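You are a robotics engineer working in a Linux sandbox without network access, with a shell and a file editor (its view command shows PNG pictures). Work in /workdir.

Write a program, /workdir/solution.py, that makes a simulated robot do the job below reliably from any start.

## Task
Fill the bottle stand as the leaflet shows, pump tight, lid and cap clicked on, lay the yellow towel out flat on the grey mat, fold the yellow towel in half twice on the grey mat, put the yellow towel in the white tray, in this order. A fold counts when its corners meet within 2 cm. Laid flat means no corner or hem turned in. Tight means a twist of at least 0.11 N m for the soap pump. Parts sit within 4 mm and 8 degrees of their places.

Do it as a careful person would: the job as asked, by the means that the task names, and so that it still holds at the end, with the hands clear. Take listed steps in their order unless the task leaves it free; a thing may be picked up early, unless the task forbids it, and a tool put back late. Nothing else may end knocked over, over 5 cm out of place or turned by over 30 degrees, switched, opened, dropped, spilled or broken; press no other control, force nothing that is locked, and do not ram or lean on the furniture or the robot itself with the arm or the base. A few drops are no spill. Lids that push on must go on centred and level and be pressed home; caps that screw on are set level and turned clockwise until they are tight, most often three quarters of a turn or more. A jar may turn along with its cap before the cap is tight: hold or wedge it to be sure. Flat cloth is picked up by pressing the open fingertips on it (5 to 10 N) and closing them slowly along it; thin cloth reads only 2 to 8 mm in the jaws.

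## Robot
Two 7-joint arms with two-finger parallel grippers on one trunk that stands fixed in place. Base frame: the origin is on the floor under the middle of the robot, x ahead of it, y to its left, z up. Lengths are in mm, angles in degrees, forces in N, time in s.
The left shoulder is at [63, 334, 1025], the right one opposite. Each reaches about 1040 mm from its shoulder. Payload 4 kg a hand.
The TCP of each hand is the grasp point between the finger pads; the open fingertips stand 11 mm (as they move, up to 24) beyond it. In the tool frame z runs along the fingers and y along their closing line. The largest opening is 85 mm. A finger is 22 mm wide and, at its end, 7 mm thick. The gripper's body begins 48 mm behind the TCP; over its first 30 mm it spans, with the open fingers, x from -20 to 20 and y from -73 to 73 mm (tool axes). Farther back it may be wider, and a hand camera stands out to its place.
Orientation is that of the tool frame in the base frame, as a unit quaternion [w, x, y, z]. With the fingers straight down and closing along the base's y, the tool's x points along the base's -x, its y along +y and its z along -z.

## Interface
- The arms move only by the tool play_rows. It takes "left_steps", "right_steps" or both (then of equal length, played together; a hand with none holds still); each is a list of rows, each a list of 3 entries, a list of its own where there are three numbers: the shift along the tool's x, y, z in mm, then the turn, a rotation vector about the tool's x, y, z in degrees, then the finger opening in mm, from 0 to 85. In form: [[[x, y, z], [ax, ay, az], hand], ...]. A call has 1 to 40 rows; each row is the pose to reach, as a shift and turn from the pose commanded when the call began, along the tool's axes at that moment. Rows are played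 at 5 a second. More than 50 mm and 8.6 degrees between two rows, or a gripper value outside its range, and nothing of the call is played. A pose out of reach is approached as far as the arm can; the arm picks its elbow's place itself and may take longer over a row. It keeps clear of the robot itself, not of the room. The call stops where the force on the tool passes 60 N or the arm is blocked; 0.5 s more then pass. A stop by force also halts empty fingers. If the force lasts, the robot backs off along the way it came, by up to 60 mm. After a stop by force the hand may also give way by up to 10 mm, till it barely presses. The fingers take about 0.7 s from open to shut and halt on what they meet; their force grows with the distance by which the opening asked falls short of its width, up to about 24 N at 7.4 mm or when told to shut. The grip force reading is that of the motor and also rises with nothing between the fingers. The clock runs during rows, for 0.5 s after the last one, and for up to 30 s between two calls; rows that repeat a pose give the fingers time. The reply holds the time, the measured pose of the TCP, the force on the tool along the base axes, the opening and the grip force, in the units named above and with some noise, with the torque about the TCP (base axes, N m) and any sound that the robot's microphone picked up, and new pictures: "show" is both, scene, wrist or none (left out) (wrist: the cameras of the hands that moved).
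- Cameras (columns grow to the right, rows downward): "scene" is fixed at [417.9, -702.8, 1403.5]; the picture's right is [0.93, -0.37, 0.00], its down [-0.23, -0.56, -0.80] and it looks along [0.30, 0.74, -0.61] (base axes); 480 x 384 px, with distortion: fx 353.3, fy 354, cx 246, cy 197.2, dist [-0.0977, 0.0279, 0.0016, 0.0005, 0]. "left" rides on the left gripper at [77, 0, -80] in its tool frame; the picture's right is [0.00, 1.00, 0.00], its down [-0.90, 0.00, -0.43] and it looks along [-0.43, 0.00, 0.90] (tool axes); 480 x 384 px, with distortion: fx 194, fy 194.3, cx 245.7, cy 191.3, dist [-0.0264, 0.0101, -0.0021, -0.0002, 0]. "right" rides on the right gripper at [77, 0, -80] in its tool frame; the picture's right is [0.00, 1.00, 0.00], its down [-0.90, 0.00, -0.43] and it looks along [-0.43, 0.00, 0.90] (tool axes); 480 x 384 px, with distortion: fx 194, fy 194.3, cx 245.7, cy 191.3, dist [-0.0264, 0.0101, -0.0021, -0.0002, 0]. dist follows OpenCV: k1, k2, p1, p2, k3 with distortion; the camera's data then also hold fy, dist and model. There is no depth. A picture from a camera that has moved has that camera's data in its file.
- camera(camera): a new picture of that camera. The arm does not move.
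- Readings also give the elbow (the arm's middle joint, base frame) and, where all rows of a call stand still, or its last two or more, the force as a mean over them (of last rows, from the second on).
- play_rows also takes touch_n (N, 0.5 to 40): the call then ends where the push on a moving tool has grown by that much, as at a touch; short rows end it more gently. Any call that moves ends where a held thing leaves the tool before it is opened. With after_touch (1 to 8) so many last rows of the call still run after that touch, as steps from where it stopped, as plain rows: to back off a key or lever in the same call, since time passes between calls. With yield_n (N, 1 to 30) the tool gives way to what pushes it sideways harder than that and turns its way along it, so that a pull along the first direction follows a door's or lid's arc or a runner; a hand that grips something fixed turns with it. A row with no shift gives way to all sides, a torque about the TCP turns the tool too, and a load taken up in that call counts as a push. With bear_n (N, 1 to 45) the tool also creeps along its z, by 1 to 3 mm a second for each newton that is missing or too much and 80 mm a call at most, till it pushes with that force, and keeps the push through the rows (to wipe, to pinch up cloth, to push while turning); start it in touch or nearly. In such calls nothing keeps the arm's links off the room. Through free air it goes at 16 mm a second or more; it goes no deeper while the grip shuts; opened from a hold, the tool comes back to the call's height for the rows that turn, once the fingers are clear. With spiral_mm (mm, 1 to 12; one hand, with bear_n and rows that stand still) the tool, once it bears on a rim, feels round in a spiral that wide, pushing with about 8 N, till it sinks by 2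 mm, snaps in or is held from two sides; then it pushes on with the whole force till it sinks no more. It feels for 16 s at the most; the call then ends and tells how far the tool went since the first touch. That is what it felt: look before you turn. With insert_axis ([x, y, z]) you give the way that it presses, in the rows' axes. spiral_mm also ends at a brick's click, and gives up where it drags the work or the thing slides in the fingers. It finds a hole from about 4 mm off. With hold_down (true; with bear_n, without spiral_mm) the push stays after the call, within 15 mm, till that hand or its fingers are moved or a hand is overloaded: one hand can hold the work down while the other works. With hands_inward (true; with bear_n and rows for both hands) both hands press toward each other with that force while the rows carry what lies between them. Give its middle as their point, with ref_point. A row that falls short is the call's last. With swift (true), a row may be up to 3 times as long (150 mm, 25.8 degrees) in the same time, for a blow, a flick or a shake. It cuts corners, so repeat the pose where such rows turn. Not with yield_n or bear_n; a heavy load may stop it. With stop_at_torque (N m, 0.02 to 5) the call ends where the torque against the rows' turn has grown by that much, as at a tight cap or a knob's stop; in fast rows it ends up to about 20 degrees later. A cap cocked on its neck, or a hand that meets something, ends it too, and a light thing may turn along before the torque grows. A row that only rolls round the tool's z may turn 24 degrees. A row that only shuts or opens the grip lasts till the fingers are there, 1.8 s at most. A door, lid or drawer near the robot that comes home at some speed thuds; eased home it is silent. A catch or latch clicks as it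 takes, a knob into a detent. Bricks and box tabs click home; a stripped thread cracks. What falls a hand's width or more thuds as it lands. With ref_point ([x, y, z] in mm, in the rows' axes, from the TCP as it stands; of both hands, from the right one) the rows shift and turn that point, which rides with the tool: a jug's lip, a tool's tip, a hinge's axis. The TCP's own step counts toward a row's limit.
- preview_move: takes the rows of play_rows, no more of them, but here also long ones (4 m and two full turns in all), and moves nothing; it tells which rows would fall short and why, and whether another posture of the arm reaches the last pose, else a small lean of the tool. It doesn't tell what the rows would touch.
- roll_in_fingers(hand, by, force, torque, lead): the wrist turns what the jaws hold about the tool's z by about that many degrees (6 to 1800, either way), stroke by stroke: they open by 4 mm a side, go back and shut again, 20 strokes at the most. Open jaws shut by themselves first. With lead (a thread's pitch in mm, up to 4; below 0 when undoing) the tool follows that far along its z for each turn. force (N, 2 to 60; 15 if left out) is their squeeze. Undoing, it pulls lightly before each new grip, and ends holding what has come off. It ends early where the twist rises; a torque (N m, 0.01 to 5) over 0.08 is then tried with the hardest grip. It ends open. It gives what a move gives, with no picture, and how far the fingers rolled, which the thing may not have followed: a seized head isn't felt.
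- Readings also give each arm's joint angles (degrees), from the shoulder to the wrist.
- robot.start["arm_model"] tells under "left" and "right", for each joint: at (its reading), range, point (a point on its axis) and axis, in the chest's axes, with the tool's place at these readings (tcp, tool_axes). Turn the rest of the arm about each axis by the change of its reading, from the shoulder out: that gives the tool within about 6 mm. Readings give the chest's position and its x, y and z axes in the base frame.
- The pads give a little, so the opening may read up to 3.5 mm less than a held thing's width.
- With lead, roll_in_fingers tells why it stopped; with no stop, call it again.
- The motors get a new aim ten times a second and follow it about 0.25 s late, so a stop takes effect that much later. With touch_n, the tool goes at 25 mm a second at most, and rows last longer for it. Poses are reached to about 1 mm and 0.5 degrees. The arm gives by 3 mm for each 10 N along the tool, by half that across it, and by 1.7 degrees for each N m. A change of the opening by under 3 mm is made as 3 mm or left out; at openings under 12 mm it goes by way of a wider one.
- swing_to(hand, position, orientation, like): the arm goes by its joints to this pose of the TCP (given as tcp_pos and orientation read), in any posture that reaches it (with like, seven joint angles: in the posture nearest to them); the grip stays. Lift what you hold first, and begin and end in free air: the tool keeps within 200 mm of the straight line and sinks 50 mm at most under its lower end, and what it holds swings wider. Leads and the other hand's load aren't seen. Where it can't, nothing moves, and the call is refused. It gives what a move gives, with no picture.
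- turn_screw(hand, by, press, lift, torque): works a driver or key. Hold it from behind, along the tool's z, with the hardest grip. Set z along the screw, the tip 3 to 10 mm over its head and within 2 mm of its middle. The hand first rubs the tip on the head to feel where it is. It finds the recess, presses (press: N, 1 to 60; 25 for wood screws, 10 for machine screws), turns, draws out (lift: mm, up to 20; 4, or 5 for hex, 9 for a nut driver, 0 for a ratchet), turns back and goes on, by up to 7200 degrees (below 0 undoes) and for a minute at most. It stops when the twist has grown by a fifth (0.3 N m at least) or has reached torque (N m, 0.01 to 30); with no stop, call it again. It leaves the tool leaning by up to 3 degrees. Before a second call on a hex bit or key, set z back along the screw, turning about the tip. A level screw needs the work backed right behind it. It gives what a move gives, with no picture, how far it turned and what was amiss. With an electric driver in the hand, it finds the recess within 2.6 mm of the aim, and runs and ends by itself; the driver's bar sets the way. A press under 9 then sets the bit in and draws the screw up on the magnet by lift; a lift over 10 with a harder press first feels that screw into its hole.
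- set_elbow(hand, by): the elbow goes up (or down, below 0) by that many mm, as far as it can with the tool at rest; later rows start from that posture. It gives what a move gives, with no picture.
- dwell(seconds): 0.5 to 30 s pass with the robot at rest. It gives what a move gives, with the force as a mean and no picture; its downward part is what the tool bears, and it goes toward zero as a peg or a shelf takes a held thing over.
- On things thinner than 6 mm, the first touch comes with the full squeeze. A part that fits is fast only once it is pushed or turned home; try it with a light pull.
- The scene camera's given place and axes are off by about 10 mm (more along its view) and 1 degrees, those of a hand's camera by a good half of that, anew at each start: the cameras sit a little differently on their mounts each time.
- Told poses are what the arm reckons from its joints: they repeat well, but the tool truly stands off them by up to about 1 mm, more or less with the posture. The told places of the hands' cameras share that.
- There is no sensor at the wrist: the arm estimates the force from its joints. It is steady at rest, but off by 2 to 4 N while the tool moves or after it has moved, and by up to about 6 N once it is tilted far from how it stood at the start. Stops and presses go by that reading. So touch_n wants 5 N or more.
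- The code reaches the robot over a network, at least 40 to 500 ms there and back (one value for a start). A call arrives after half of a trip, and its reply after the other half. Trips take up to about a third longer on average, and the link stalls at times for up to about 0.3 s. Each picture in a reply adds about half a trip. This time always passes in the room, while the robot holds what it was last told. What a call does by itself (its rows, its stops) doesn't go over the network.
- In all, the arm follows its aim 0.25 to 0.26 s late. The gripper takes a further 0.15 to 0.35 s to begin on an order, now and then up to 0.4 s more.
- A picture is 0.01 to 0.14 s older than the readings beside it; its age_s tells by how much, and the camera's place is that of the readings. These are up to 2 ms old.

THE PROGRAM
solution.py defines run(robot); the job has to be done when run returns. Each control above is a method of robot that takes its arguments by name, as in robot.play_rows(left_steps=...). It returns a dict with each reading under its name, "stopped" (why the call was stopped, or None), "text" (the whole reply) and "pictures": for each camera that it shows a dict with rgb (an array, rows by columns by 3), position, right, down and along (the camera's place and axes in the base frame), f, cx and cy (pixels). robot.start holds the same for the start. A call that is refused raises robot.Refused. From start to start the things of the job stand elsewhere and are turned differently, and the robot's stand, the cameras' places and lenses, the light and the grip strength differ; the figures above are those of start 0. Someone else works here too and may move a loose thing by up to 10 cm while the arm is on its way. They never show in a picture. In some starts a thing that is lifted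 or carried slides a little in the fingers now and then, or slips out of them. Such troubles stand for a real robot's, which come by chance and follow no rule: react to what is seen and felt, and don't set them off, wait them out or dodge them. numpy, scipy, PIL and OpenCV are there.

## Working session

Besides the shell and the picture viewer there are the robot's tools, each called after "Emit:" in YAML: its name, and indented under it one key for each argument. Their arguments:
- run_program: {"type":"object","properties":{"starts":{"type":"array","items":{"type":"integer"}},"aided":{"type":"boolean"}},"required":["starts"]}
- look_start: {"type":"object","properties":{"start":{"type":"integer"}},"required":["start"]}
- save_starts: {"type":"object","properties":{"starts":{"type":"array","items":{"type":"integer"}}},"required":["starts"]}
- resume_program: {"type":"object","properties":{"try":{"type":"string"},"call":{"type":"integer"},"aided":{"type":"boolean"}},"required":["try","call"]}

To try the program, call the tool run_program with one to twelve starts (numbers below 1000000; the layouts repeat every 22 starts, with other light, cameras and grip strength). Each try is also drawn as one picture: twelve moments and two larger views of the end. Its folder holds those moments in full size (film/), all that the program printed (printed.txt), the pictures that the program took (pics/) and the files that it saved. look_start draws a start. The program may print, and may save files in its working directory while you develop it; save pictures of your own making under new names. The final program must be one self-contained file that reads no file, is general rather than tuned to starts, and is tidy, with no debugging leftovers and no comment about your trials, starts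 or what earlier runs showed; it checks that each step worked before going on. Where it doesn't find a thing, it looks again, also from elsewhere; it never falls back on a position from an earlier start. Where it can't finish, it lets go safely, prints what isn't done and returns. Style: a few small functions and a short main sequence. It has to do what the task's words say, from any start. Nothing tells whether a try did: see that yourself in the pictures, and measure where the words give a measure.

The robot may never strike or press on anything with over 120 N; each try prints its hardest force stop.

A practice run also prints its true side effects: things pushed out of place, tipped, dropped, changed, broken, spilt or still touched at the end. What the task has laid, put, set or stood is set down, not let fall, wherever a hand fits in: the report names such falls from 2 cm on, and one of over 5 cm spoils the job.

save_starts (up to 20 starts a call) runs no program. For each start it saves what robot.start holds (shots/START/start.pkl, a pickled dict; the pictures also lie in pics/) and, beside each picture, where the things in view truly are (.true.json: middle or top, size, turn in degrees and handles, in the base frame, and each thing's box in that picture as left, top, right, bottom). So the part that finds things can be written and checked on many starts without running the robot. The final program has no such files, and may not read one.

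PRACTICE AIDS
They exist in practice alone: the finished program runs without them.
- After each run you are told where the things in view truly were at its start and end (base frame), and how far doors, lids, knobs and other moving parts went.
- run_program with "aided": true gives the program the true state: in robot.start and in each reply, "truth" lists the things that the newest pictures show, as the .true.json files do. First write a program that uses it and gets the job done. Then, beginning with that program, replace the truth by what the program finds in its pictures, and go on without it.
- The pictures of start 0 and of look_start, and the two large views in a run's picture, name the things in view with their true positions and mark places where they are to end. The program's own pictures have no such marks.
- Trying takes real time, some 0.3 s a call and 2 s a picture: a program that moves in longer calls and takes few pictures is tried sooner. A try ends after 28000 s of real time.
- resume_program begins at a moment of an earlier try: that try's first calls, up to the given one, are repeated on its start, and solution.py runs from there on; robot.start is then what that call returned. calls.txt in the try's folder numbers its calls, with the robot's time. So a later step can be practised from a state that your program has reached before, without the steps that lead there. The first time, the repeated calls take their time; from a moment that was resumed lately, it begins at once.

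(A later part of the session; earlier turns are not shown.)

```bash
cd /workdir; sed -n 1,420p dev/m_towel.py
```

```text
# ---------------------------------------------------------------- the towel

HEM_EDGE, PLAIN_EDGE, SIDE = 292.0, 312.0, 302.0
AREA = HEM_EDGE * PLAIN_EDGE
PIXEL, MAP_REACH = 2.0, 640
YELLOW = colour((255, 300), (0.7, 9), (30, 999))
Corner = namedtuple("Corner", "p inward hem score")
Edge = namedtuple("Edge", "ends inward score slack")
Pinch = namedtuple("Pinch", "point axes opening sweep thick most")
K = dict(d1=34, w1=44, thick1=0, most1=0, ahead=(-2.5, 4.5), aside=(15, 11), end1=16, wipe=1, x2=9, y2=-1, rise3=45)


def reddish(rgb):
    return rgb[..., 0] > 135


def crossing(p, way, other, other_way):
    """Where two lines meet."""
    return p + way * np.linalg.lstsq(np.c_[way, -other_way], other - p, rcond=None)[0][0]


class Cloth:
    """The towel's outline as the views show it on a map, and the corners and edges on it."""

    def __init__(self, views, plane, tray):
        self.plane, grid = plane, plane.grid(MAP_REACH, PIXEL)
        yellow, bright = (np.fmin.reduce([view.votes(grid, test) for view in views]) for test in (YELLOW, reddish))
        self.yellow, unseen = ndimage.binary_opening(yellow > 0), np.isnan(yellow)
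        hems = (bright > 0) & (ndimage.distance_transform_edt(~self.yellow) < 8.5) & (abs(tray.local(grid)[..., :2]).max(-1) > 128)
        cloth = cv2.morphologyEx((self.yellow | hems).astype(np.uint8), cv2.MORPH_CLOSE, cv2.getStructuringElement(cv2.MORPH_ELLIPSE, (11, 11)))
        ring = max(cv2.findContours(cloth, cv2.RETR_EXTERNAL, cv2.CHAIN_APPROX_NONE)[0], key=cv2.contourArea, default=None)
        self.area = 0.0 if ring is None else cv2.contourArea(ring) * PIXEL ** 2
        self.whole, self.corners = False, []
        if self.area > 3000:
            columns, rows = ring[:, 0].T
            self.whole = ndimage.binary_dilation(unseen, iterations=2)[rows, columns].mean() < 0.02
            points = grid[np.r_[rows, rows[0]], np.r_[columns, columns[0]]]
            run = np.r_[0, np.cumsum(norm(np.diff(points, axis=0)))]
            self.ring = np.stack([np.interp(np.arange(0, run[-1], PIXEL), run, c) for c in points.T], -1)
            self.middle = grid[cv2.drawContours(np.zeros_like(cloth), [ring], 0, 1, -1) > 0].mean(0)
            self.corners = sorted(self.find_corners(), key=lambda corner: -corner.score)

    def cells(self, points):
        return tuple(np.clip((self.plane.local(points)[..., :2] + MAP_REACH) / PIXEL, 0, len(self.yellow) - 1).round().astype(int).T)

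    def find_corners(self):
        """Bends of the outline; the towel's own corners are square and sharp, with the white hem along one arm."""
        ring = self.ring
        back, ahead = (unit(np.roll(ring, shift, 0) - ring) for shift in (15, -15))
        bend = np.where(np.cross(ahead, back)[:, 2] > 0, (back * ahead).sum(1), -1)
        for k in np.nonzero((bend > -0.7) & (bend == ndimage.maximum_filter1d(bend, 25, mode="wrap")))[0]:
            arms = [ring[(k + side * np.arange(4, 26)) % len(ring)] for side in (1, -1)]
            ways = [unit(arm[11:].mean(0) - arm[:11].mean(0)) for arm in arms]
            p = crossing(arms[0].mean(0), ways[0], arms[1].mean(0), ways[1])
            white = [1 - min(self.yellow[self.cells(arm[6:] + depth * side * cross(UP, way))].mean() for depth in (5, 9, 12))
                     for arm, way, side in zip(arms, ways, (1, -1))]
            score = 1 - abs(angle_between(*ways) - 90) / 45 - norm(p - ring[k]) / 30 - 0.5 * (1 - abs(white[0] - white[1]))
            yield Corner(p if norm(p - ring[k]) < 12 else ring[k], unit(back[k] + ahead[k]), ways[np.argmax(white)], score)

    def edges(self):
        """Straight stretches of the outline; the towel's own edges run along its stripes or square to them."""
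        ring, smooth = self.ring, ndimage.gaussian_filter(self.yellow.astype(np.float32), 1.5)
        slope = (ndimage.sobel(smooth, 0) + 1j * ndimage.sobel(smooth, 1)) * np.exp(1j * np.radians(heading(self.plane.R[:, 0])))
        bends = [norm(ring[:, :2] - p).argmin() for p in cv2.approxPolyDP(ring[:, None, :2].astype(np.float32), 5, True)[:, 0]]
        edges = []
        for first, last in product(bends, repeat=2):
            piece = np.roll(ring, -first, 0)[:(last - first) % len(ring) + 1]
            inward = cross(UP, level(piece[-1] - piece[0]))
            if 175 < norm(piece[-1] - piece[0]) < 340 and abs((piece - piece[0]) @ inward).max() < 17:
                stripes = slope[self.cells(piece[8:-8] + np.arange(9, 26, 2)[:, None, None] * inward)] * np.exp(-1j * np.radians(heading(inward)))
                square = (abs(stripes) ** 2 * np.cos(4 * np.angle(stripes))).sum() / ((abs(stripes) ** 2).sum() + 10)
                corners = [next((corner for corner in self.corners if norm(corner.p - p) < 18), Corner(p, 0, 0, 0)) for p in piece[[0, -1]]]
                ends = np.array([corner.p for corner in corners])
                length, doubtful = norm(ends[1] - ends[0]), sum(corner.score < 0.3 for corner in corners)
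                score = min(1, length / SIDE) + 0.6 * (square - 1) + 0.3 * sum(max(0, corner.score) for corner in corners)
                if score > 0.35:
                    edges.append(Edge(ends, inward, score - 0.7 * doubtful, 0 if doubtful else self.length(*corners) - length))
        return [edge for edge in edges if not any(other.score > edge.score and other.inward @ edge.inward > 0.9 for other in edges)]

    def length(self, first, second):
        """The length that the towel's edge has between two of its corners."""
        way = unit(second.p - first.p)
        return HEM_EDGE if abs(first.hem @ way) + abs(second.hem @ way) > 1 else PLAIN_EDGE

    def bounds(self, quad):
        """The four corners of the outline, whose sides should run about as those of the given ones do."""
        quad, lines = quad + self.middle - quad.mean(0), []
        for k in range(4):
            side = frame((quad[k - 1] + quad[k]) / 2, heading(quad[k] - quad[k - 1]))
            along, across, _ = side.local(self.ring).T
            near = (abs(along) < 0.4 * norm(quad[k] - quad[k - 1])) & (abs(across) < 50)
            slope, offset = np.polyfit(along[near], across[near], 1) if near.sum() > 10 else (0, 0)
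            lines.append((side.at(0, offset), side.R @ (1, slope, 0)))
        return np.array([crossing(*lines[k], *lines[(k + 1) % 4]) for k in range(4)])

    def sides(self):
        """The four corners in turn and what each side lacks of its length, if the towel shows four and nearly all its area."""
        corners = sorted(self.corners[:4], key=lambda corner: heading(corner.p - self.middle))
        if len(corners) < 4 or min(corner.score for corner in corners) < 0.2 or self.area < 0.95 * AREA:
            return None, None
        short = [self.length(corners[k - 1], corners[k]) - norm(corners[k].p - corners[k - 1].p) for k in range(4)]
        log('FLAT', np.array(short), norm(corners[0].p - corners[2].p) - norm(corners[1].p - corners[3].p), self.area / AREA)
        return np.array([corner.p for corner in corners]), np.array(short)


def layer_corners(view, corner, first, second):
    """The top layer's corner in a close view, and the corners of lower layers that peep out; the two ways run inward along its edges."""
    steps = np.arange(-40.0, 76.0, 0.7)
    grid = corner + steps[:, None, None] * first + steps[:, None] * second
    red, green, blue = np.moveaxis(np.log(view.colours(grid) + 4), -1, 0)
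    warm = ndimage.gaussian_filter(green - blue, 1)
    parts = ndimage.label(ndimage.binary_opening(warm > max(np.percentile(warm[warm < 0.1], 50) + 0.045, 0.08), np.ones((3, 3))))[0]
    cloth = parts == np.bincount(parts[parts > 0]).argmax()
    shade = red + 0.055 * np.minimum(red - blue, 1.4) - 0.5 * ~cloth

    def edge(shade, start):
        """The first darkening on the way out, on lines from the start on: its place and slope."""
        smooth = ndimage.gaussian_filter(shade, (0.8, 2.5))
        drop = np.roll(smooth, -3, 0) - np.roll(smooth, 2, 0)
        lines = np.nonzero((steps > start + 4) & (steps < start + 26))[0]
        peaks = (drop > 0.1) & (drop >= ndimage.maximum_filter1d(drop, 5, 0)) & (steps[:, None] < 50)
        places = steps[len(steps) - 1 - peaks[::-1, lines].argmax(0)]
        slope = np.clip(stats.theilslopes(places, steps[lines])[0], -0.25, 0.25)
        return np.median(places - slope * (steps[lines] - start)), slope

    u = 30
    for _ in range(3):
        v, side_slope = edge(shade.T, u)
        u, front_slope = edge(shade, v)
    du, dv = steps[:, None] - u, steps - v
    lower = []
    for out, along in ((front_slope * dv - du, dv), (side_slope * du - dv, du)):
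        strip = ndimage.binary_opening(cloth & (out > 1.5), np.ones((4, 4))) & (along < 34)
        if strip.any():
            lower.append(grid[strip][(du + dv)[strip].argmin()])
    return corner + (u + 2) * first + (v + 1.3) * second, lower


def tips_at(point, R, opening=0):
    """The place of the TCP that has the fingertips astride a point, their lowest edge at its height."""
    return point - tip_length(opening) * R[:, 2] + (9 * abs(R[2, 0]) + abs(R[2, 1]) * opening / 2) * UP


def slant_for(opening, thick, most):
    """The slant that has the outer finger on the mat while the inner one is on cloth so thick."""
    return min(most, np.degrees(np.arcsin(thick / (opening + 7))))


def pinch_at(hand, point, azimuth, opening=44, sweep=0 * UP, thick=0, most=0):
    """A pinch with the camera toward the azimuth that leans that way as little as the arm's reach allows."""
    for tilt in sorted(range(-40, 57, 4), key=abs):
        R = lean(heading(sweep), slant_for(opening, thick, most)) @ aim(azimuth, tilt)
        if min(hand.ease(tips_at(point + rise * UP, R), R, 38) for rise in (0, 30)) > 0.2:
            break
    return Pinch(point + 9 * np.clip(8 * R[2, 0], -1, 1) * at_height(R[:, 0], 0), R, opening, sweep, thick, most)


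def pinch_across(hand, point, inward, side, opening=44, thick=0, most=0):
    """A pinch in which the inner finger pins the cloth at the point while the outer one sweeps its edge up against it."""
    return pinch_at(hand, point - opening / 2 * inward, heading(inward) + side, opening, opening / 2 * inward, thick, most)


def held_way(hand, steps):
    """Poses of the tool that take pinched cloth through points, each with about the given axes."""
    return [(tips_at(point, R), R) for point, R in ((point, hand.within_reach(point + 30 * UP, axes)) for point, axes in steps)]


def arc(start, end, apex):
    """Points on the way of an edge that is folded over."""
    return [start + (end - start) * share + rise * apex * UP
            for share, rise in ((0.1, 0.5), (0.35, 1), (0.6, 1), (0.88, 0.5), (1, 0))]


def halved(quad):
    """The corners that bound a cloth once its first two are laid on the other two; those come first."""
    a, b, c, d = quad
    return np.array([d, c, (b + c) / 2, (a + d) / 2])


def descent(end, way, length, drag):
    """Points on the way of hanging cloth that is laid down backward and drawn taut."""
    return [end + (length * ahead + drag * rest) * way + (length * rise + 7) * UP for ahead, rest, rise in (
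        (1, 1, 1.07), (0.7, 0.8, 0.87), (0.4, 0.55, 0.66), (0.16, 0.35, 0.38), (0.03, 0.25, 0.14), (0, 0, 0.03), (0, 0, 0))]


def hung_way(hand, pinch, down, twist):
    """Poses of the tool that lift pinched cloth clear, turn it and lay it down along a descent."""
    start, azimuth = pinch.point + pinch.sweep, heading(pinch.axes[:, 0])
    steps = [(start + (down[0] - start) * (share, share, share ** 0.6), share) for share in (0.15, 0.4, 0.7, 1)] + [(p, 1) for p in down]
    return held_way(hand, [(p, aim(azimuth + share * twist)) for p, share in steps])


def trailed(start, way, end, last_way):
    """Points on a curve that sets out one way and arrives another, each with the turn of a cloth that trails behind."""
    span, tail, course = norm(end - start), start - 60 * way, []
    for share in np.linspace(0, 1, 15)[1:]:
        p = sum(weight * share ** k * (1 - share) ** (3 - k) * q for k, (weight, q) in enumerate(
            zip((1, 3, 3, 1), (start, start + 0.25 * span * way, end - 0.55 * span * last_way, end))))
        tail = p - 60 * level(p - tail)
        course.append((p, wrap(heading(p - tail) - heading(way))))
    return course


class Laundry:
    """The towel and its tray. A plan is {hand: (pinch, way)}."""

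    def __init__(self, rig, mat, things):
        self.rig, self.mat, self.top = rig, mat, mat.p[2]
        self.side = np.sign(mat.local(things[0].p)[1])
        self.spot = frame(mat.p + 18 * level(rig.other(rig.nearest(mat.p)).shoulder - mat.p), heading(mat.R[:, 0]))
        self.where = mat.at(150, -260 * self.side)
        self.tray = Thing("white tray", [(block((-115, 115), (-115, 115), (21, 25)), WHITE)], sides=4)
        self.walls = Body([Solid(block((111, 115), (-115, 115), (0, 25)) @ turn(a * UP)) for a in range(0, 360, 90)])
        self.obstacles = [*things, self.walls, leaflet(mat.at(200, 205 * self.side), mat.R)]
        for hand in rig.hands:
            outward = np.sign(hand.shoulder[1]) * max(35, np.sign(hand.shoulder[1]) * hand.bearing(mat.p) + 25)
            hand.rest = hand.shoulder + 400 * toward(outward) + 10 * UP, aim(outward, 10)
        self.own, self.quarter, self.cloth, self.latest = (), None, None, []
        self.ahead = np.array(K['ahead'])
        self.find_tray()

    def stow(self, *hands):
        for hand in hands:
            if norm(hand.p - hand.rest[0]) > 20:
                self.rig.fly(hand, *hand.rest, 85, self.top + 190)

    def views(self, target, above=330):
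        hand = self.rig.nearest(target)
        self.stow(self.rig.other(hand))
        self.latest = [look(hand, target, hand.bearing(target) + side, 70, above, self.top + HEADROOM) for side in (-30, 30)]
        return self.latest

    def see(self, height=3, above=330):
        """The towel, from where it was last, else from other places."""
        places = [self.mat.at(0, 0), self.mat.at(100, -330 * self.side), self.mat.at(-100, -350 * self.side), self.mat.at(200, 0)]
        for place in places + places:
            self.cloth = Cloth(self.views(self.where, above), frame(self.mat.p + height * UP, heading(self.mat.R[:, 0])), self.tray)
            self.where, above = at_height(self.cloth.middle, self.top) if self.cloth.area > 3000 else place, 360
            if self.cloth.whole:
                report_seen(self, self.cloth)
                return self.cloth
        raise Trouble("the towel is not to be seen")

    def find_tray(self):
        """Makes sure of the tray in the latest views, or else looks for it."""
        tray, spread = self.tray, [10, 10, 0.01, 0.01, 0.01, 5]
        if tray.p is None or fit(tray, self.latest, spread, reaches=(6, 3, 2))[0] < 0.5:
            for target in self.mat.at(np.array([-80, 80, -80]), np.array([-350, -420, -520]) * self.side):
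                rests = [(R, self.top - MAT_THICKNESS) for R, _ in tray.rests(0)]
                if find(tray, self.views(target), frame(target, 0).grid(400, 6.0), rests, [], spread, (10, 4, 2)) > 0.3:
                    break
            else:
                raise Trouble("the white tray is not to be seen")
        self.walls.p, self.walls.R = tray.p, tray.R
        report_tray(self)

    def close_view(self, hand, point):
        return look(hand, point, hand.bearing(point), 15, 200, self.top + 105)

    def close_corner(self, hand, corner):
        """A corner of the outline as a close view shows it."""
        cloth = Cloth([self.close_view(hand, corner)], frame(self.mat.p + 3 * UP, heading(self.mat.R[:, 0])), self.tray)
        if cloth.area < 3000 or norm(cloth.ring - corner).min() > 30:
            raise Trouble("the towel has moved")
        return min((found.p for found in cloth.corners if norm(found.p - corner) < 20), key=lambda p: norm(p - corner), default=corner)

    def layers(self, quad, k, height):
        """The top layer's corner and those that peep out below it, at the first or second corner that bounds the folded towel."""
        hand = self.rig.nearest(quad[k])
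        self.stow(self.rig.other(hand))
        return layer_corners(self.close_view(hand, quad[k]), at_height(quad[k], self.top + height), level(quad[3 - k] - quad[k]), level(quad[1 - k] - quad[k]))

    # Handling

    def rate(self, plan, apart=True):
        """How well the arms can follow a plan: 1 is with ease, under 0 not at all."""
        poses = {hand: [(tips_at(at_height(pinch.point, self.top + 3), pinch.axes, pinch.opening), pinch.axes), *way] for hand, (pinch, way) in plan.items()}
        scores = [4 * hand.ease(p, R, 25) for hand in plan for p, R in poses[hand]]
        if min(scores) > 0:
            for hand, (pinch, _) in plan.items():
                points = np.concatenate([hand_points(p, R, 10 if k else pinch.opening) for k, (p, R) in enumerate(poses[hand])])
                scores += [(body.gap(points) - 4) / 20 for body in self.obstacles]
            for pair in zip(*(poses.get(hand, repeat(hand.rest)) for hand in self.rig.hands)) if apart else []:
                scores.append((cdist(*(hand.spine(*pose) for hand, pose in zip(self.rig.hands, pair))).min() - 120) / 60)
                scores += [(cdist(*(hand_points(*pose, 44) for pose in pair)).min() - 30) / 60] if norm(pair[0][0] - pair[1][0]) < 400 else []
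        tilt = max(angle_between(R[:, 2], -UP) for hand in plan for _, R in (poses[hand][0], poses[hand][-1]))
        return min(scores) if min(scores) <= 0 else min(0.4, *scores) * (1 - tilt / 100)

    def slide_fingers(self, hand, pinch, start, end):
        """Rows that shut or open the fingers from one width to another about the inner one, the outer one keeping down on the mat."""
        inner = np.sign(pinch.sweep @ pinch.axes[:, 1])

        def tip(R, width):
            return inner * width / 2 * R[:, 1] + bool(pinch.thick) * tip_length(width) * R[:, 2]

        steps = int(abs(end - start) / 6 + 1) if pinch.thick else 4 if inner else 1
        widths = np.linspace(start, end, steps + 1)[1:] if pinch.thick or not inner else start * np.array([0.78, 0.56, 0.34, 0])
        slants = [slant_for(width, pinch.thick, pinch.most) - np.degrees(np.arcsin(inner * hand.R[2, 1])) for width in widths]
        axes = [lean(heading(inner * hand.R[:, 1]), np.clip(slant, -8 * k, 8 * k)) @ hand.R for k, slant in enumerate(slants, 1)]
        rows = [(hand.p + tip(hand.R, start) - tip(R, width), R, width * (width > max(12, pinch.thick))) for R, width in zip(axes, widths)]
        return rows + rows[-1:] * (3 if inner else 1)

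    def nip(self, pinches, force=8, height=3):
        """Presses the open fingers on the cloth, shuts them and lifts a little."""
        self.rig.follow({hand: [(tips_at(point + height * UP, R, opening), R, None)] for hand, (point, R, opening, *_) in pinches.items()}, step=15)
        for hand, pinch in pinches.items():
            rows = [(hand.p, hand.R, pinch.opening)] * int(3 + height / 5) + self.slide_fingers(hand, pinch, pinch.opening, pinch.thick)
            self.rig.play({hand: rows}, bear_n=force, insert_axis=(-UP @ hand.R).tolist())
            log('SHUT', (hand.p + tip_length(hand.read("width")) * hand.R[:, 2])[2] - self.top, np.degrees(np.arcsin(hand.R[2, 1])), hand.read("width"))
        self.rig.play({hand: [(hand.p + lift * UP, hand.R, 0) for lift in (8, 16, 16)] for hand in pinches})
        log('PINCH', {hand.name: float(hand.read("width")) for hand in pinches})

    def pinch(self, plan, force=8, height=3):
        """Takes the hands to the cloth and pinches it; tells the least that one of them holds."""
        rig = self.rig
        self.stow(*(hand for hand in rig.hands if hand not in plan or len(plan) > 1 and norm(hand.p - plan[rig.other(hand)][0].point) < 350))
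        for hand, ((point, R, opening, *_), _) in plan.items():
            rig.fly(hand, tips_at(point + 45 * UP, R, opening), R, opening, self.top + 170)
        self.nip({hand: pinch for hand, (pinch, _) in plan.items()}, force, height)
        return min(hand.read("width") for hand in plan)

    def grab(self, plan, most):
        """Pinches the cloth for a lift; a hand that has missed it, or has more than one layer, tries again with another opening."""
        self.pinch(plan)
        for (hand, (pinch, _)), change in product(plan.items(), (9, 16)):
            if not 2 < hand.read("width") < most:
                pinch = pinch._replace(opening=pinch.opening + (change if hand.read("width") <= 2 else -change))
                self.rig.play({hand: [(hand.p - 8 * UP, hand.R, pinch.opening)] * 4})
                self.rig.go(hand, tips_at(pinch.point + 35 * UP, pinch.axes, pinch.opening), pinch.axes, step=15)
                self.nip({hand: pinch})
        if min(hand.read("width") for hand in plan) < 2:
            raise Trouble("the fingers missed the towel")

    def carry(self, ways):
        self.rig.follow({hand: [(p, R, 0) for p, R in way] for hand, way in ways.items()}, step=28)
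        log('HELD', {hand.name: (float(hand.read("width")), hand.read("ft_force").tolist()) for hand in ways})
        if min(hand.read("width") for hand in ways) < 1.5:
            raise Trouble("the towel has slipped out of the fingers")

    def release(self, plan, opening, away=0 * UP):
        """Opens the fingers, low over the table, and draws them off the cloth; raised hands first go back."""
        if min(hand.p[2] for hand in plan) > self.top + 70:
            back = {hand: [(*way[0], None), (at_height(way[0][0], self.top + 60), None, None)] for hand, (_, way) in plan.items()}
            self.rig.play(self.rig.tracks(back, 28.0, 7.0))
        self.rig.play({hand: [(hand.p + abs(hand.R[2, 1]) * opening / 2 * UP, hand.R, opening)] * 5 for hand in plan})
        if len(plan) > 1 and away.any() and not K['wipe']:
            self.rig.play({hand: [(hand.p + share * 23 * away, hand.R, opening + share * 46) for share in (0.33, 0.67, 1, 1, 1, 1)] for hand in plan})
            return self.withdraw(plan, away, ((6, 20), (12, 45), (12, 70)))
        self.withdraw(plan, away)

    def withdraw(self, hands, away=0 * UP, steps=((15, 2), (35, 7), (45, 35), (45, 70))):
        ways = {hand: [hand.p + run * away + rise * UP for run, rise in steps] for hand in hands}
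        self.rig.play(self.rig.tracks({hand: [(p, hand.within_reach(p, hand.R), None) for p in way] for hand, way in ways.items()}, 40.0, 7.0))

    # Laying out

    def lay_plan(self, edge, way, hands, doubled):
        """Lifts the towel by both ends of an edge and lays it down so that it reaches out that way from the hands."""
        start, twist = frame(edge.ends.mean(0), heading(edge.inward)), wrap(heading(way) - heading(edge.inward))
        down = descent(self.spot.p - SIDE / 2 * way, way, SIDE - 30, 30)
        steps = [(start.p + (down[0] - start.p) * (0.25, 0.25, 0.4), 0.2), (start.p + (down[0] - start.p) * (0.6, 0.6, 0.8), 0.6),
                 *((p, 1) for p in down)]

        @lru_cache(None)
        def part(number, side):
            hand, aside, across = hands[number], start.local(edge.ends[number])[1], abs(side) == 90
            held, azimuth = np.array([34 if across else 26, aside - np.sign(aside) * (16 if across else 26), 0]), heading(edge.inward) + side
            pinch = pinch_across(hand, start.place(held), edge.inward, side) if across else pinch_at(hand, start.place(held), azimuth)
            plan = {hand: (pinch, held_way(hand, [(p + turn(share * twist * UP) @ start.R @ held, aim(azimuth + share * twist)) for p, share in steps]))}
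            return plan if self.rate(plan, False) > 0.03 else None

        cost = {90: 3 * doubled, -90: 3 * doubled + 0.1, -45: 1, 135: 1.1, 45: 2, -135: 2.1, 0: 2.6, 180: 2.7}
        for sides in sorted(product(cost, repeat=2), key=lambda sides: cost[sides[0]] + cost[sides[1]]):
            parts = part(0, sides[0]), part(1, -sides[1])
            if all(parts) and self.rate({**parts[0], **parts[1]}) > 0.03:
                return {**parts[0], **parts[1]}
        return None

    def drag_plan(self, corner, hand, aside, deeper, peel):
        """Draws the towel by a corner across the mat, lifting it clear first where it lies in the way."""
        end, way = self.spot.at(-122, 122 * self.side), self.spot.R @ unit([1, -self.side, 0])
        point, twist = corner.p + (36 + deeper) * corner.inward, wrap(heading(way) - heading(corner.inward))
        pinch = pinch_across(hand, point + 14 * corner.inward, corner.inward, aside, 56) if peel else pinch_at(hand, point, hand.bearing(point) + aside, 48)
        if (point - end) @ way < 250 or abs(twist) > 80:
            return {hand: (pinch, hung_way(hand, pinch, descent(end, way, 390, 0), 0))}
        steps = [(point + 30 * UP, 0), (point + (end - point) * 0.4 + 105 * UP, 7), (end + 8 * way + 45 * UP, 11), (end - 8 * way + 25 * UP, 11), (end + 9 * UP, 11)]
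        return {hand: (pinch, held_way(hand, [(p, aim(heading(pinch.axes[:, 0]) + turned)) for p, turned in steps]))}

    def choices(self, cloth, peel):
        """Ways to open the towel out: their worth, the places that they take hold of, the slack between those, and how to plan them."""
        on_mat = abs(self.mat.local(cloth.middle)[:2]).max() < 230
        for edge, azimuth in product(cloth.edges() if on_mat else [], range(0, 360, 90)):
            way = self.spot.R @ toward(azimuth)
            twist, first = angle_between(way, edge.inward), cross(UP, unit(way + edge.inward))
            hands = sorted(self.rig.hands, key=lambda hand: -hand.shoulder @ first)
            if twist < 105:
                yield 1 + edge.score - twist / 600 + 0.1 * way @ self.spot.R[:, 0], edge.ends, edge.slack, partial(self.lay_plan, edge, way, hands, peel)
        for corner, hand, aside, deeper in product(cloth.corners, self.rig.hands, (0, 45, -45, 90, -90), (0, 12, 24, 36)):
            toward_mat = 0 if on_mat else 0.4 * corner.inward @ self.spot.R @ unit([1, -self.side, 0])
            worth = corner.score + toward_mat - abs(aside) / 600 - deeper / 150 - norm(corner.p - hand.shoulder) / 4000
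            yield worth, [corner.p], 0, partial(self.drag_plan, corner, hand, aside, deeper, False)
            if peel and abs(aside) == 90 and not deeper:
                yield worth + 0.4, [corner.p], 0, partial(self.drag_plan, corner, hand, aside, deeper, True)

    def lay(self, plan, slack):
        """Lifts the pinched edge, draws it taut, lets it stop swinging and lays the towel down."""
        self.carry({hand: way[:3] for hand, (_, way) in plan.items()})
        first, second = plan
        apart, slack = level(first.p - second.p), np.clip(slack + 3, 0, 45)
        taut = {hand: [(hand.p + side * slack / 2 * apart, None, 0)] + [(None, None, 0)] * 4 for hand, side in zip(plan, (1, -1))}
        stop = self.rig.play(self.rig.tracks(taut, 3.0, 7.0), touch_n=5)
        log('STRETCH', slack, bool(stop), [(hand.p - way[2][0]).round().tolist() for hand, (_, way) in plan.items()], [hand.read("ft_force").tolist() for hand in plan])
        self.carry({hand: [(p + ((hand.p - way[2][0]) @ apart) * apart, R) for p, R in way[3:]] for hand, (_, way) in plan.items()})

    def unfold(self):
        """Takes the upper layers of the twice folded towel by their free edge and lays it out halved."""
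        quarter, plans = self.cloth.bounds(self.quarter), []
        inward = level(quarter[3] - quarter[0])
```

```bash
cd /workdir; sed -n 420,690p dev/m_towel.py; cat dev/m_main.py dev/xt.py dev/x22.py
```

```text
        inward = level(quarter[3] - quarter[0])
        for hand, side, azimuth in product(self.rig.hands, (90, -90), range(0, 360, 90)):
            way, pinch = self.spot.R @ toward(azimuth), pinch_across(hand, quarter[:2].mean(0) + 42 * inward, inward, side, 50)
            twist = wrap(heading(way) - heading(inward))
            plan = {hand: (pinch, hung_way(hand, pinch, descent(self.spot.p - 115 * way, way, 265, 20), twist))}
            own = turn(twist * UP) @ level(quarter[0] - quarter[1])
            plans.append((self.rate(plan) - 0.1 * own @ self.spot.R[:, 0] - abs(twist) / 3000, plan, [self.spot.p + 75 * own + end * way for end in (-145, 145)]))
        worth, plan, own = max(plans, key=itemgetter(0))
        log('PLAN unfold', worth, self.rate(plan), [h.name for h in plan], [c[:2].round().tolist() for c in own])
        with suppress(Trouble):
            if self.pinch(plan, 6, 16) > 2:
                self.own, self.quarter, self.where = own, None, self.spot.p
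                self.carry({hand: way for hand, (_, way) in plan.items()})
        self.release(plan, 44)

    def open_out(self, cloth, liked, spurned, peel):
        """Does the best of the moves that open the towel out; gives the places where the hands let go of it, if it worked, and took it."""
        def rank(choice):
            return sum(worth * (norm(p - q) < 45) for p in choice[1] for worth, places in ((0.3, spurned), (-0.5, liked)) for q in places) - choice[0]

        for worth, places, slack, make in sorted(self.choices(cloth, peel), key=rank):
            plan = make()
            if plan and self.rate(plan) > 0.03:
                break
        else:
            raise Trouble("no corner of the towel is within reach")
        log('PLAN', 'lay' if len(plan) > 1 else 'drag', worth, self.rate(plan), [p[:2].round().tolist() for p in places],
            [(h.name, round(heading(pinch.axes[:, 0])), bool(pinch.sweep.any()), way[-1][0].round().tolist()) for h, (pinch, way) in plan.items()])
        ends = []
        try:
            self.grab(plan, 6.4 if peel else 99)
            self.where = self.spot.p
            if len(plan) > 1:
                self.lay(plan, slack)
            else:
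                self.carry({hand: way for hand, (_, way) in plan.items()})
            ends = [at_height(way[-1][0], self.top) for _, way in plan.values()]
        except Trouble as trouble:
            print(f"Trying again: {trouble}.")
            log('TROUBLE', trouble)
        self.release(plan, 44)
        return ends, list(places)

    def flatten(self):
        """Lays the towel out on the mat till all of it is seen to lie flat there, handy for folding; gives its corners."""
        spurned, ends, area, stuck = [], [], 0, False
        for attempt in range(24):
            cloth = self.see()
            if self.quarter is not None and cloth.area < 0.35 * AREA and attempt < 3:
                self.unfold()
                continue
            liked, doubled, self.own, self.quarter = self.own, len(self.own) > 0 and cloth.area < 0.62 * AREA, (), None
            quad, short = cloth.sides()
            if quad is not None:
                skew = norm(quad[0] - quad[2]) - norm(quad[1] - quad[3])
                if short.max() < 13 + attempt / 2 and abs(skew) < 45 and abs(self.mat.local(quad)[:, :2]).max() < 193 + attempt:
                    ways = [np.roll(quad[::step], k, 0) for k, step in product(range(4), (1, -1))]
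                    worth, quad = max(((self.first_fold(turned)[0], turned) for turned in ways), key=itemgetter(0))
                    if worth > -0.1 - 0.04 * attempt:
                        return quad
                    log('UNHANDY', worth)
                elif short.max() > 13 and area > 0.94 * cloth.area:
                    liked = quad[[short.argmax() - 1, short.argmax()]]
            if ends and cloth.area < area + 3000 and not doubled:
                spurned, stuck = spurned[-4:] + ends, stuck or cloth.area < 0.77 * AREA
            elif ends:
                spurned = []
            ends, places = self.open_out(cloth, liked, spurned, doubled or stuck and cloth.area < 0.77 * AREA)
            area, spurned = cloth.area * bool(ends), spurned if ends else spurned[-8:] + places + places
            self.own = ends if doubled and len(ends) > 1 and attempt < 3 else ()
        raise Trouble("the towel does not lie flat")

    # Folding

    def fold_plans(self, hand, start, end, depth, apex, opening, thick, first, slant):
        """Ways for a hand to pinch across the edge at the start and to lay that edge down at the end, the fingers turning with it."""
        way = level(end - start)
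        for side in 90, -90:
            pinch = pinch_across(hand, start + depth * way, way, side, opening, thick, first)
            upright = aim(heading(way) + side, np.degrees(np.arcsin(pinch.axes[2, 0])))
            axes = [lean(heading(way), first - share * (first + slant)) @ upright for share in (0, 0.25, 0.6, 0.9, 1)]
            held = pinch.point + pinch.sweep
            yield pinch, held_way(hand, zip(arc(held, held + end - start - (2 * depth - slant / 8) * way, apex), axes))

    def first_fold(self, quad, offsets=(0 * UP, 0 * UP)):
        """The best plan that lays the first two corners on the other two, each off by its offset, and its worth."""
        a, b, c, d = quad
        inset, way = 16 * level(b - a), level(c + d - a - b)
        plans = [dict(zip(self.rig.hands, pair)) for pair in product(*(
            list(self.fold_plans(hand, start + side * inset, end + side * inset + offset + K['end1'] * UP, K['d1'], 90, K['w1'], K['thick1'], K['most1'], 0))
            for hand, start, end, side, offset in zip(self.rig.hands, (a, b), (d, c), (1, -1), offsets)))]
        return max(((self.rate(plan) * (1.2 + 0.2 * way @ self.spot.R[:, 0]), plan) for plan in plans), key=itemgetter(0))

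    def second_fold(self, half):
        """The best plan that lays the first corner of the halved towel on the second, and its worth."""
        a, b, c, d = half
        inset = 72 * level(c + d - a - b)
        plans = [(first + slant / 2, {hand: part}) for hand, first, slant in product(self.rig.hands, (30, 21, 13), (15, 0))
                 for part in self.fold_plans(hand, a + inset, b + inset + 22 * UP, 43, 100, 57, 8.5, first, slant)]
        return max(((self.rate(plan) * (slant / 38) ** 2 * (1 - abs(pinch.axes[2, 0])) ** 3, plan)
                    for slant, plan in plans for pinch, _ in plan.values()), key=itemgetter(0))

    def fold(self, plan, least, opening, height):
        hand, (pinch, _) = next(iter(plan.items()))
        log('PLAN fold', self.rate(plan), heading(pinch.sweep), [(h.name, round(heading(p.axes[:, 0])), round(angle_between(p.axes[:, 2], -UP)), p.most, round(angle_between(w[-1][1][:, 2], -UP))) for h, (p, w) in plan.items()])
        try:
            if self.pinch(plan, 8, height) < least:
                raise Trouble("the fingers missed a layer of the towel")
            self.carry({hand: way for hand, (_, way) in plan.items()})
        finally:
            self.release(plan, opening, level(pinch.sweep) * (norm(hand.p - pinch.point) > 100))

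    def fold_once(self):
        """Lays the towel out and folds it with both hands; gives the corners that should now bound it, the next to be moved first.

        The top layer is set off toward the other corner: it lies inside the second fold, where its way round is shorter.
        """
        quad = self.flatten()
        for k in 3, 2, 0, 1:
            hand = self.rig.hands[k in (1, 2)]
            quad[k] = self.close_corner(hand if hand.mount.any() else self.rig.other(hand), quad[k])
        order = max(([0, 1, 2, 3], [1, 0, 3, 2]), key=lambda order: self.second_fold(halved(quad)[order])[0])
        half = halved(quad)[order]
        offsets = np.outer(self.ahead, level(half[0] - half[3])) + np.outer(K['aside'], level(half[1] - half[0]))
        report_before(self, self.ahead)
        self.fold(self.first_fold(quad, offsets[order[:2]])[1], 2.7, 24, 3)
        self.own, self.where = half[:2], half.mean(0)
        return half

    def halves(self, half):
        """Looks at the halved towel: the corners that bound it, the lower layer's two, and how far the top layer's lie ahead and aside."""
        cloth = self.see(8)
        if not 0.45 < cloth.area / AREA < 0.6:
            raise Trouble("the towel does not lie halved")
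        seen, axes = cloth.bounds(half), np.array([level(half[0] - half[3]), level(half[1] - half[0])])
        layers = [self.layers(seen, k, 10) for k in (0, 1)]
        lower = np.array([(lower or [corner + 5 * axes[0]])[0] for (_, lower), corner in zip(layers, half)])
        self.own = seen[:2]
        return seen, lower, ((np.array([top for top, _ in layers]) - lower) @ axes.T).T

    def halve(self):
        """Folds the towel once, and anew till its corners meet."""
        for attempt in range(7):
            try:
                half = self.fold_once()
                seen, lower, (ahead, aside) = self.halves(half)
                report_half(self, half, seen, ahead, aside)
                self.ahead -= 0.35 * np.clip(ahead - (2, 3), -15, 15)
                if np.hypot(ahead, aside).max() < 19.5 and abs(ahead - (2, 3)).max() < 7.5 + 1.5 * attempt and aside[0] > 8 - 2 * attempt:
                    return np.array([lower[0], lower[1] + (np.diff(ahead) / 2 + K['y2']) * level(half[0] - half[3]), *seen[2:]])
                raise Trouble("the corners of the first fold do not meet")
            except Trouble as trouble:
                print(f"Trying again: {trouble}.")
                log('TROUBLE', trouble)
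        raise Trouble("the first fold does not come out right")

    def fold_twice(self):
        """Folds the towel once with both hands and again with one."""
        half = self.halve()
        half[:, 2] = self.top + 8
        report_before(self, 0)
        self.fold(self.second_fold(half + np.outer((0, K['x2'], 0, 0), level(half[1] - half[0])))[1], 6, 28, 6)
        self.own = ()
        self.follow(halved(half[[0, 3, 2, 1]]))

    def follow(self, quarter):
        """Finds the twice folded towel about where these corners should bound it; the first is its own."""
        self.quarter, self.where = quarter, at_height(quarter.mean(0), self.top)
        cloth = self.see(14, 280)
        if not 0.15 < cloth.area / AREA < 0.33:
            raise Trouble("the towel does not lie folded")
        self.quarter = cloth.bounds(quarter)

    def check_corners(self, limit):
        top, lower = self.layers(self.quarter, 0, 16)
        report_quarter(self, [top, *lower])
        if cdist([top, *lower], [top, *lower]).max() > limit:
            raise Trouble("the towel's corners do not meet")

    # Putting away

    def slide(self, goal, twist):
        """Presses on the folded towel and slides it to a place, turning it; where it can, the way round that eases the top layer outward."""
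        quarter, plans = self.quarter, []
        middle, sense = at_height(quarter.mean(0), self.top + 10), np.sign(cross(quarter[0] - quarter[1], quarter[0] - quarter[3])[2])
        for hand, azimuth, angle in product(self.rig.hands, range(0, 360, 30), [a for a in twist + np.array([-360, 0, 360]) if abs(a) < 220]):
            steps = [(middle + (at_height(goal, middle[2]) - middle) * min(1, 1.4 * share), aim(azimuth + angle * share ** 1.3))
                     for share in np.linspace(0, 1, 7)[1:]]
            way = [(tips_at(p, R, 70), R) for p, R in ((p, hand.within_reach(p + 40 * UP, R)) for p, R in steps)]
            plan = {hand: (pinch_at(hand, middle, azimuth, 70), way)}
            plans.append((self.rate(plan) - max(abs(R[2, 1]) for _, R in way) + 0.1 * sense * np.sign(angle), plan, angle))
        _, plan, angle = max(plans, key=itemgetter(0))
        (hand, (pinch, way)), = plan.items()
        log('PLAN slide', self.rate(plan), hand.name, round(heading(pinch.axes[:, 0])), round(angle_between(pinch.axes[:, 2], -UP)), round(angle), sense, [round(angle_between(R[:, 2], -UP)) for _, R in way])
        self.stow(self.rig.other(hand))
        self.rig.fly(hand, tips_at(pinch.point + 50 * UP, pinch.axes, 70), pinch.axes, 70, self.top + 170)
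        self.rig.go(hand, tips_at(pinch.point + 8 * UP, pinch.axes, 70), step=15)
        self.rig.press(hand, 6)
        sunk = hand.p[2] - tips_at(pinch.point, pinch.axes, 70)[2]
        rows = self.rig.tracks({hand: [(p + sunk * UP, R, None) for p, R in way + way[-1:]]}, 20.0, 7.0)
        self.rig.play(rows, bear_n=6, insert_axis=(-UP @ hand.R).tolist())
        self.withdraw(plan)
        self.follow(goal + (quarter - quarter.mean(0)) @ turn(twist * UP).T)

    def line_up(self):
        """Slides the folded towel to the side of the mat, in line with the tray and with its spine toward it."""
        for attempt in range(3):
            self.find_tray()
            back = max((self.tray.R @ toward(azimuth) for azimuth in range(0, 360, 90)), key=lambda way: self.side * way @ self.mat.R[:, 1])
            ahead = self.mat.local(crossing(at_height(self.tray.p, self.top), back, self.mat.at(0, -70 * self.side), self.mat.R[:, 0]))[0]
            goal, twist = self.mat.at(np.clip(ahead, -85, -20), -70 * self.side), wrap(heading(back) - heading(self.quarter[1] - self.quarter[2]))
            if attempt == 2 or abs(twist) < 20 and norm((self.quarter.mean(0) - goal)[:2]) < 45:
                return back
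            self.slide(goal, twist)
            report_quarter(self, None)

    def lift_plans(self, back):
        """Plans that take the folded towel where all its layers join and trail it over the rim into the tray, each with its twist."""
        quarter = self.quarter
        pull = level(quarter[2] - quarter[1])
        point = at_height(quarter[2] + 75 * level(quarter[3] - quarter[2]) - 16 * pull, self.top + 7)
        end = at_height(self.tray.p - ((point - quarter.mean(0)) @ pull + 5) * back, self.top + 7)
        course = trailed(point, pull, end, -back)
        for hand, side in product(self.rig.hands, (0, 180)):
            steps = [(p + min(K['rise3'], 15 + norm(p - point), 0.9 * norm(p - end)) * UP, aim(heading(pull) + side + twist)) for p, twist in course]
            yield {hand: (pinch_at(hand, point, heading(pull) + side, 85), held_way(hand, steps))}, course[-1][1]

    def put_away(self):
        """Lays the folded towel in the tray."""
        for _ in range(3):
            plan, twist = max(self.lift_plans(self.line_up()), key=lambda found: self.rate(found[0]))
            (hand, (pinch, way)), = plan.items()
            log('PLAN tray', self.rate(plan), hand.name, round(heading(pinch.axes[:, 0])), round(angle_between(pinch.axes[:, 2], -UP)), round(twist), way[-1][0].round().tolist())
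            if self.pinch(plan, 10, 10) > 3:
                break
            self.release(plan, 85)
            self.follow(self.quarter)
        else:
            raise Trouble("the fingers missed the folded towel")
        try:
            self.carry({hand: way})
            self.rig.press(hand, 6)
            self.rig.play({hand: [(hand.p, hand.R, 85)] * 7}, bear_n=6, insert_axis=(-UP @ hand.R).tolist())
            self.withdraw(plan)
        except Trouble:
            self.release(plan, 85)
            raise
        self.follow(self.tray.p + (self.quarter - self.quarter.mean(0)) @ turn(twist * UP).T)
        self.find_tray()
        if abs(self.tray.local(self.quarter)[:, :2]).max() > 113:
            raise Trouble("the towel does not lie inside the tray")

    def do_towel(self):
        """Folds the towel and puts it away, all over again where its corners are seen not to meet."""
        for limit in 18.5, 19.5, 21, 23:
            try:
                self.fold_twice()
                self.check_corners(limit + 1)
                self.put_away()
                return self.check_corners(limit)
            except Trouble as trouble:
                print(f"Trying again: {trouble}.")
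                log('TROUBLE', trouble); report_pass(self)
        raise Trouble("the towel does not get folded and into the tray")


# ---------------------------------------------------------------- the job

def get_ready(rig):
    """Finds the mat and calibrates the hands' cameras on it; gives the mat and the views taken."""
    for hand in rig.hands:
        rig.swing(hand, *hand.rest)
    mat, views = find_mat(rig), []
    for hand in reversed(rig.hands):
        if norm(hand.shoulder - mat.p) < 900:
            views += calibrate(hand, mat)
            rig.fly(hand, *hand.rest, 85, mat.p[2] + 190)
    return mat, views


def clear_hands(rig):
    """Takes both hands, open, up and back to their rests."""
    for hand in rig.hands:
        with suppress(Trouble):
            if norm(hand.p - hand.rest[0]) > 20:
                rig.go(hand, opening=85)
                rig.fly(hand, *hand.rest, 85, TABLE_GUESS + 200)


def do_job(rig):
    """Does the steps in their order; gives those that are not done."""
    mat, views = get_ready(rig)
    bench, undone = Bench(rig, mat, views), []
    bench.survey()
    steps = [(f"the {part.name} is not in its place", partial(bench.bring, part)) for part in (bench.jar, bench.gargle, bench.soap)]
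    steps += [("the soap pump is not tight", bench.tighten)]
    steps += [(f"the {part.name} is not clicked on", partial(bench.click, part)) for part in (bench.lid, bench.cap)]
    steps += [("the towel is not folded and in the tray", lambda: Laundry(rig, mat, bench.others()).do_towel())]
    for lack, step in steps:
        try:
            step()
        except Trouble as trouble:
            undone.append(f"{lack} ({trouble})")
            clear_hands(rig)
    return undone


def run(robot):
    rig = Rig(robot)
    try:
        undone = do_job(rig)
    except Trouble as trouble:
        undone = [f"no step was begun ({trouble})"]
    clear_hands(rig)
    print("Not done: " + "; ".join(undone) + "." if undone else "The job is done.")

def tc(robot): return np.array(robot.T['yellow towel']['own_corners'])
D = dict(until=1e9, passes=0)
def aided(f):
    return lambda W, *a: f(W, W.rig.robot, *a) if W.rig.robot.truth else None
spread = lambda c: round(float(norm(c[:, None, :2] - c[None, :, :2]).max()))
def local(origin, x, y):
    F = frame(at_height(origin, 744), heading(x)); s = np.sign(F.R[:, 1] @ y)
    return lambda p: (F.local(np.asarray(p)) * (1, s, 1)).round().astype(int)
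@aided
def report_seen(W, robot, cloth):
    c = tc(robot); log('SEEN', robot.n, robot.T['yellow towel']['lies_open'], f'{cloth.area / 292 / 312:.2f}', c[:, :2].astype(int).tolist(),
                       [(round(float(k.score), 2), int(norm(c[:, :2] - k.p[:2]).min())) for k in cloth.corners[:5]])
    if W.rig.reply['time_s'] > D['until'] and (cloth.area > 0.62 * AREA or W.rig.reply['time_s'] > D['until'] + 150): raise TimeoutError
@aided
def report_before(W, robot, ahead): D['c0'], D['ahead'] = tc(robot), np.round(ahead, 1).tolist()
@aided
def report_half(W, robot, want, seen, ahead, aside):
    c0, c1 = D['c0'], tc(robot)
    L = local(want[:2].mean(0), want[0] + want[1] - want[2] - want[3], want[1] - want[0])
    l0 = L(c0); fix = sorted(np.argsort(l0[:, 0])[2:], key=lambda k: l0[k, 1]); mov = sorted(np.argsort(l0[:, 0])[:2], key=lambda k: l0[k, 1])
    D['order'] = [fix[1], mov[1], mov[0], fix[0]]
    log('F1', json.dumps(dict(n=robot.n, t=W.rig.reply['time_s'], v=D['v'], before=L(c0[fix + mov]).tolist(), after=L(c1[fix + mov]).tolist(), aim=D['ahead'], got=np.round([ahead, aside]).T.tolist(),
                              quad=seen.round(1).tolist(), pics=D['looks'][-2:])))
    D['last'] = None
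@aided
def report_quarter(W, robot, points):
    q, c = W.quarter, tc(robot)[D['order']]
    L = local(c[0], q[0] + q[1] - q[2] - q[3], q[0] - q[1]); there = abs(W.tray.local(q.mean(0))[:2]).max() < 100
    tag = 'T' if there else 'S' if points is None else 'Q'
    log('F' + tag, json.dumps(dict(n=robot.n, t=W.rig.reply['time_s'], v=D['v'], after=L(c).tolist(), before=D['last'], spread=spread(c), got=points and L(points)[:, :2].tolist(), seen=points and spread(np.array(points)),
                                   quad=q.round(1).tolist(), pics=D['looks'][-1:] if points else [], top=robot.T['yellow towel']['top_z'], off=W.tray.local(np.array(robot.T['yellow towel']['centre']))[:2].round().tolist())))
    D['last'] = L(c).tolist()
@aided
def report_tray(W, robot):
    k = robot.T.get('white tray'); log('TRAY', robot.n, W.tray.p, heading(W.tray.R[:, 0]), k and (k.get('centre'), k.get('yaw')))
def report_pass(W): D['passes'] += 1
D['looks'] = []; D['v'] = '-'
_close = Laundry.close_view
def close_view(self, hand, point):
    view = _close(self, hand, point); D['looks'].append(self.rig.robot.n); return view
Laundry.close_view = close_view
def towel_only(robot, rig):
    mat, views = get_ready(rig); B = Bench(rig, mat, views)
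    try: Laundry(rig, mat, [B.stand]).do_towel(); log('DONE', rig.reply['time_s'])
    except Trouble as e: log('FAILED', e)
    clear_hands(rig)
def run(robot):
    robot = Spy(robot); rig = robot.rig = Rig(robot)
    try: job(robot, rig)
    except TimeoutError: log('TIME')
    except Exception: log(traceback.format_exc())

V1 = dict(N=dict(wipe=0, end1=14), R=dict(thick1=4, most1=20, wipe=1), S=dict(thick1=4, most1=20, wipe=0, end1=14))
TOWELS = (3, 10, 13, 18, 21, 5, 8, 16, 25, 32, 35, 54)
def job(robot, rig):
    D['v'] = 'RSNSRNSRNSRN'[TOWELS.index(START)]; K.update(V1[D['v']]); D['until'] = 520
    towel_only(robot, rig)
```

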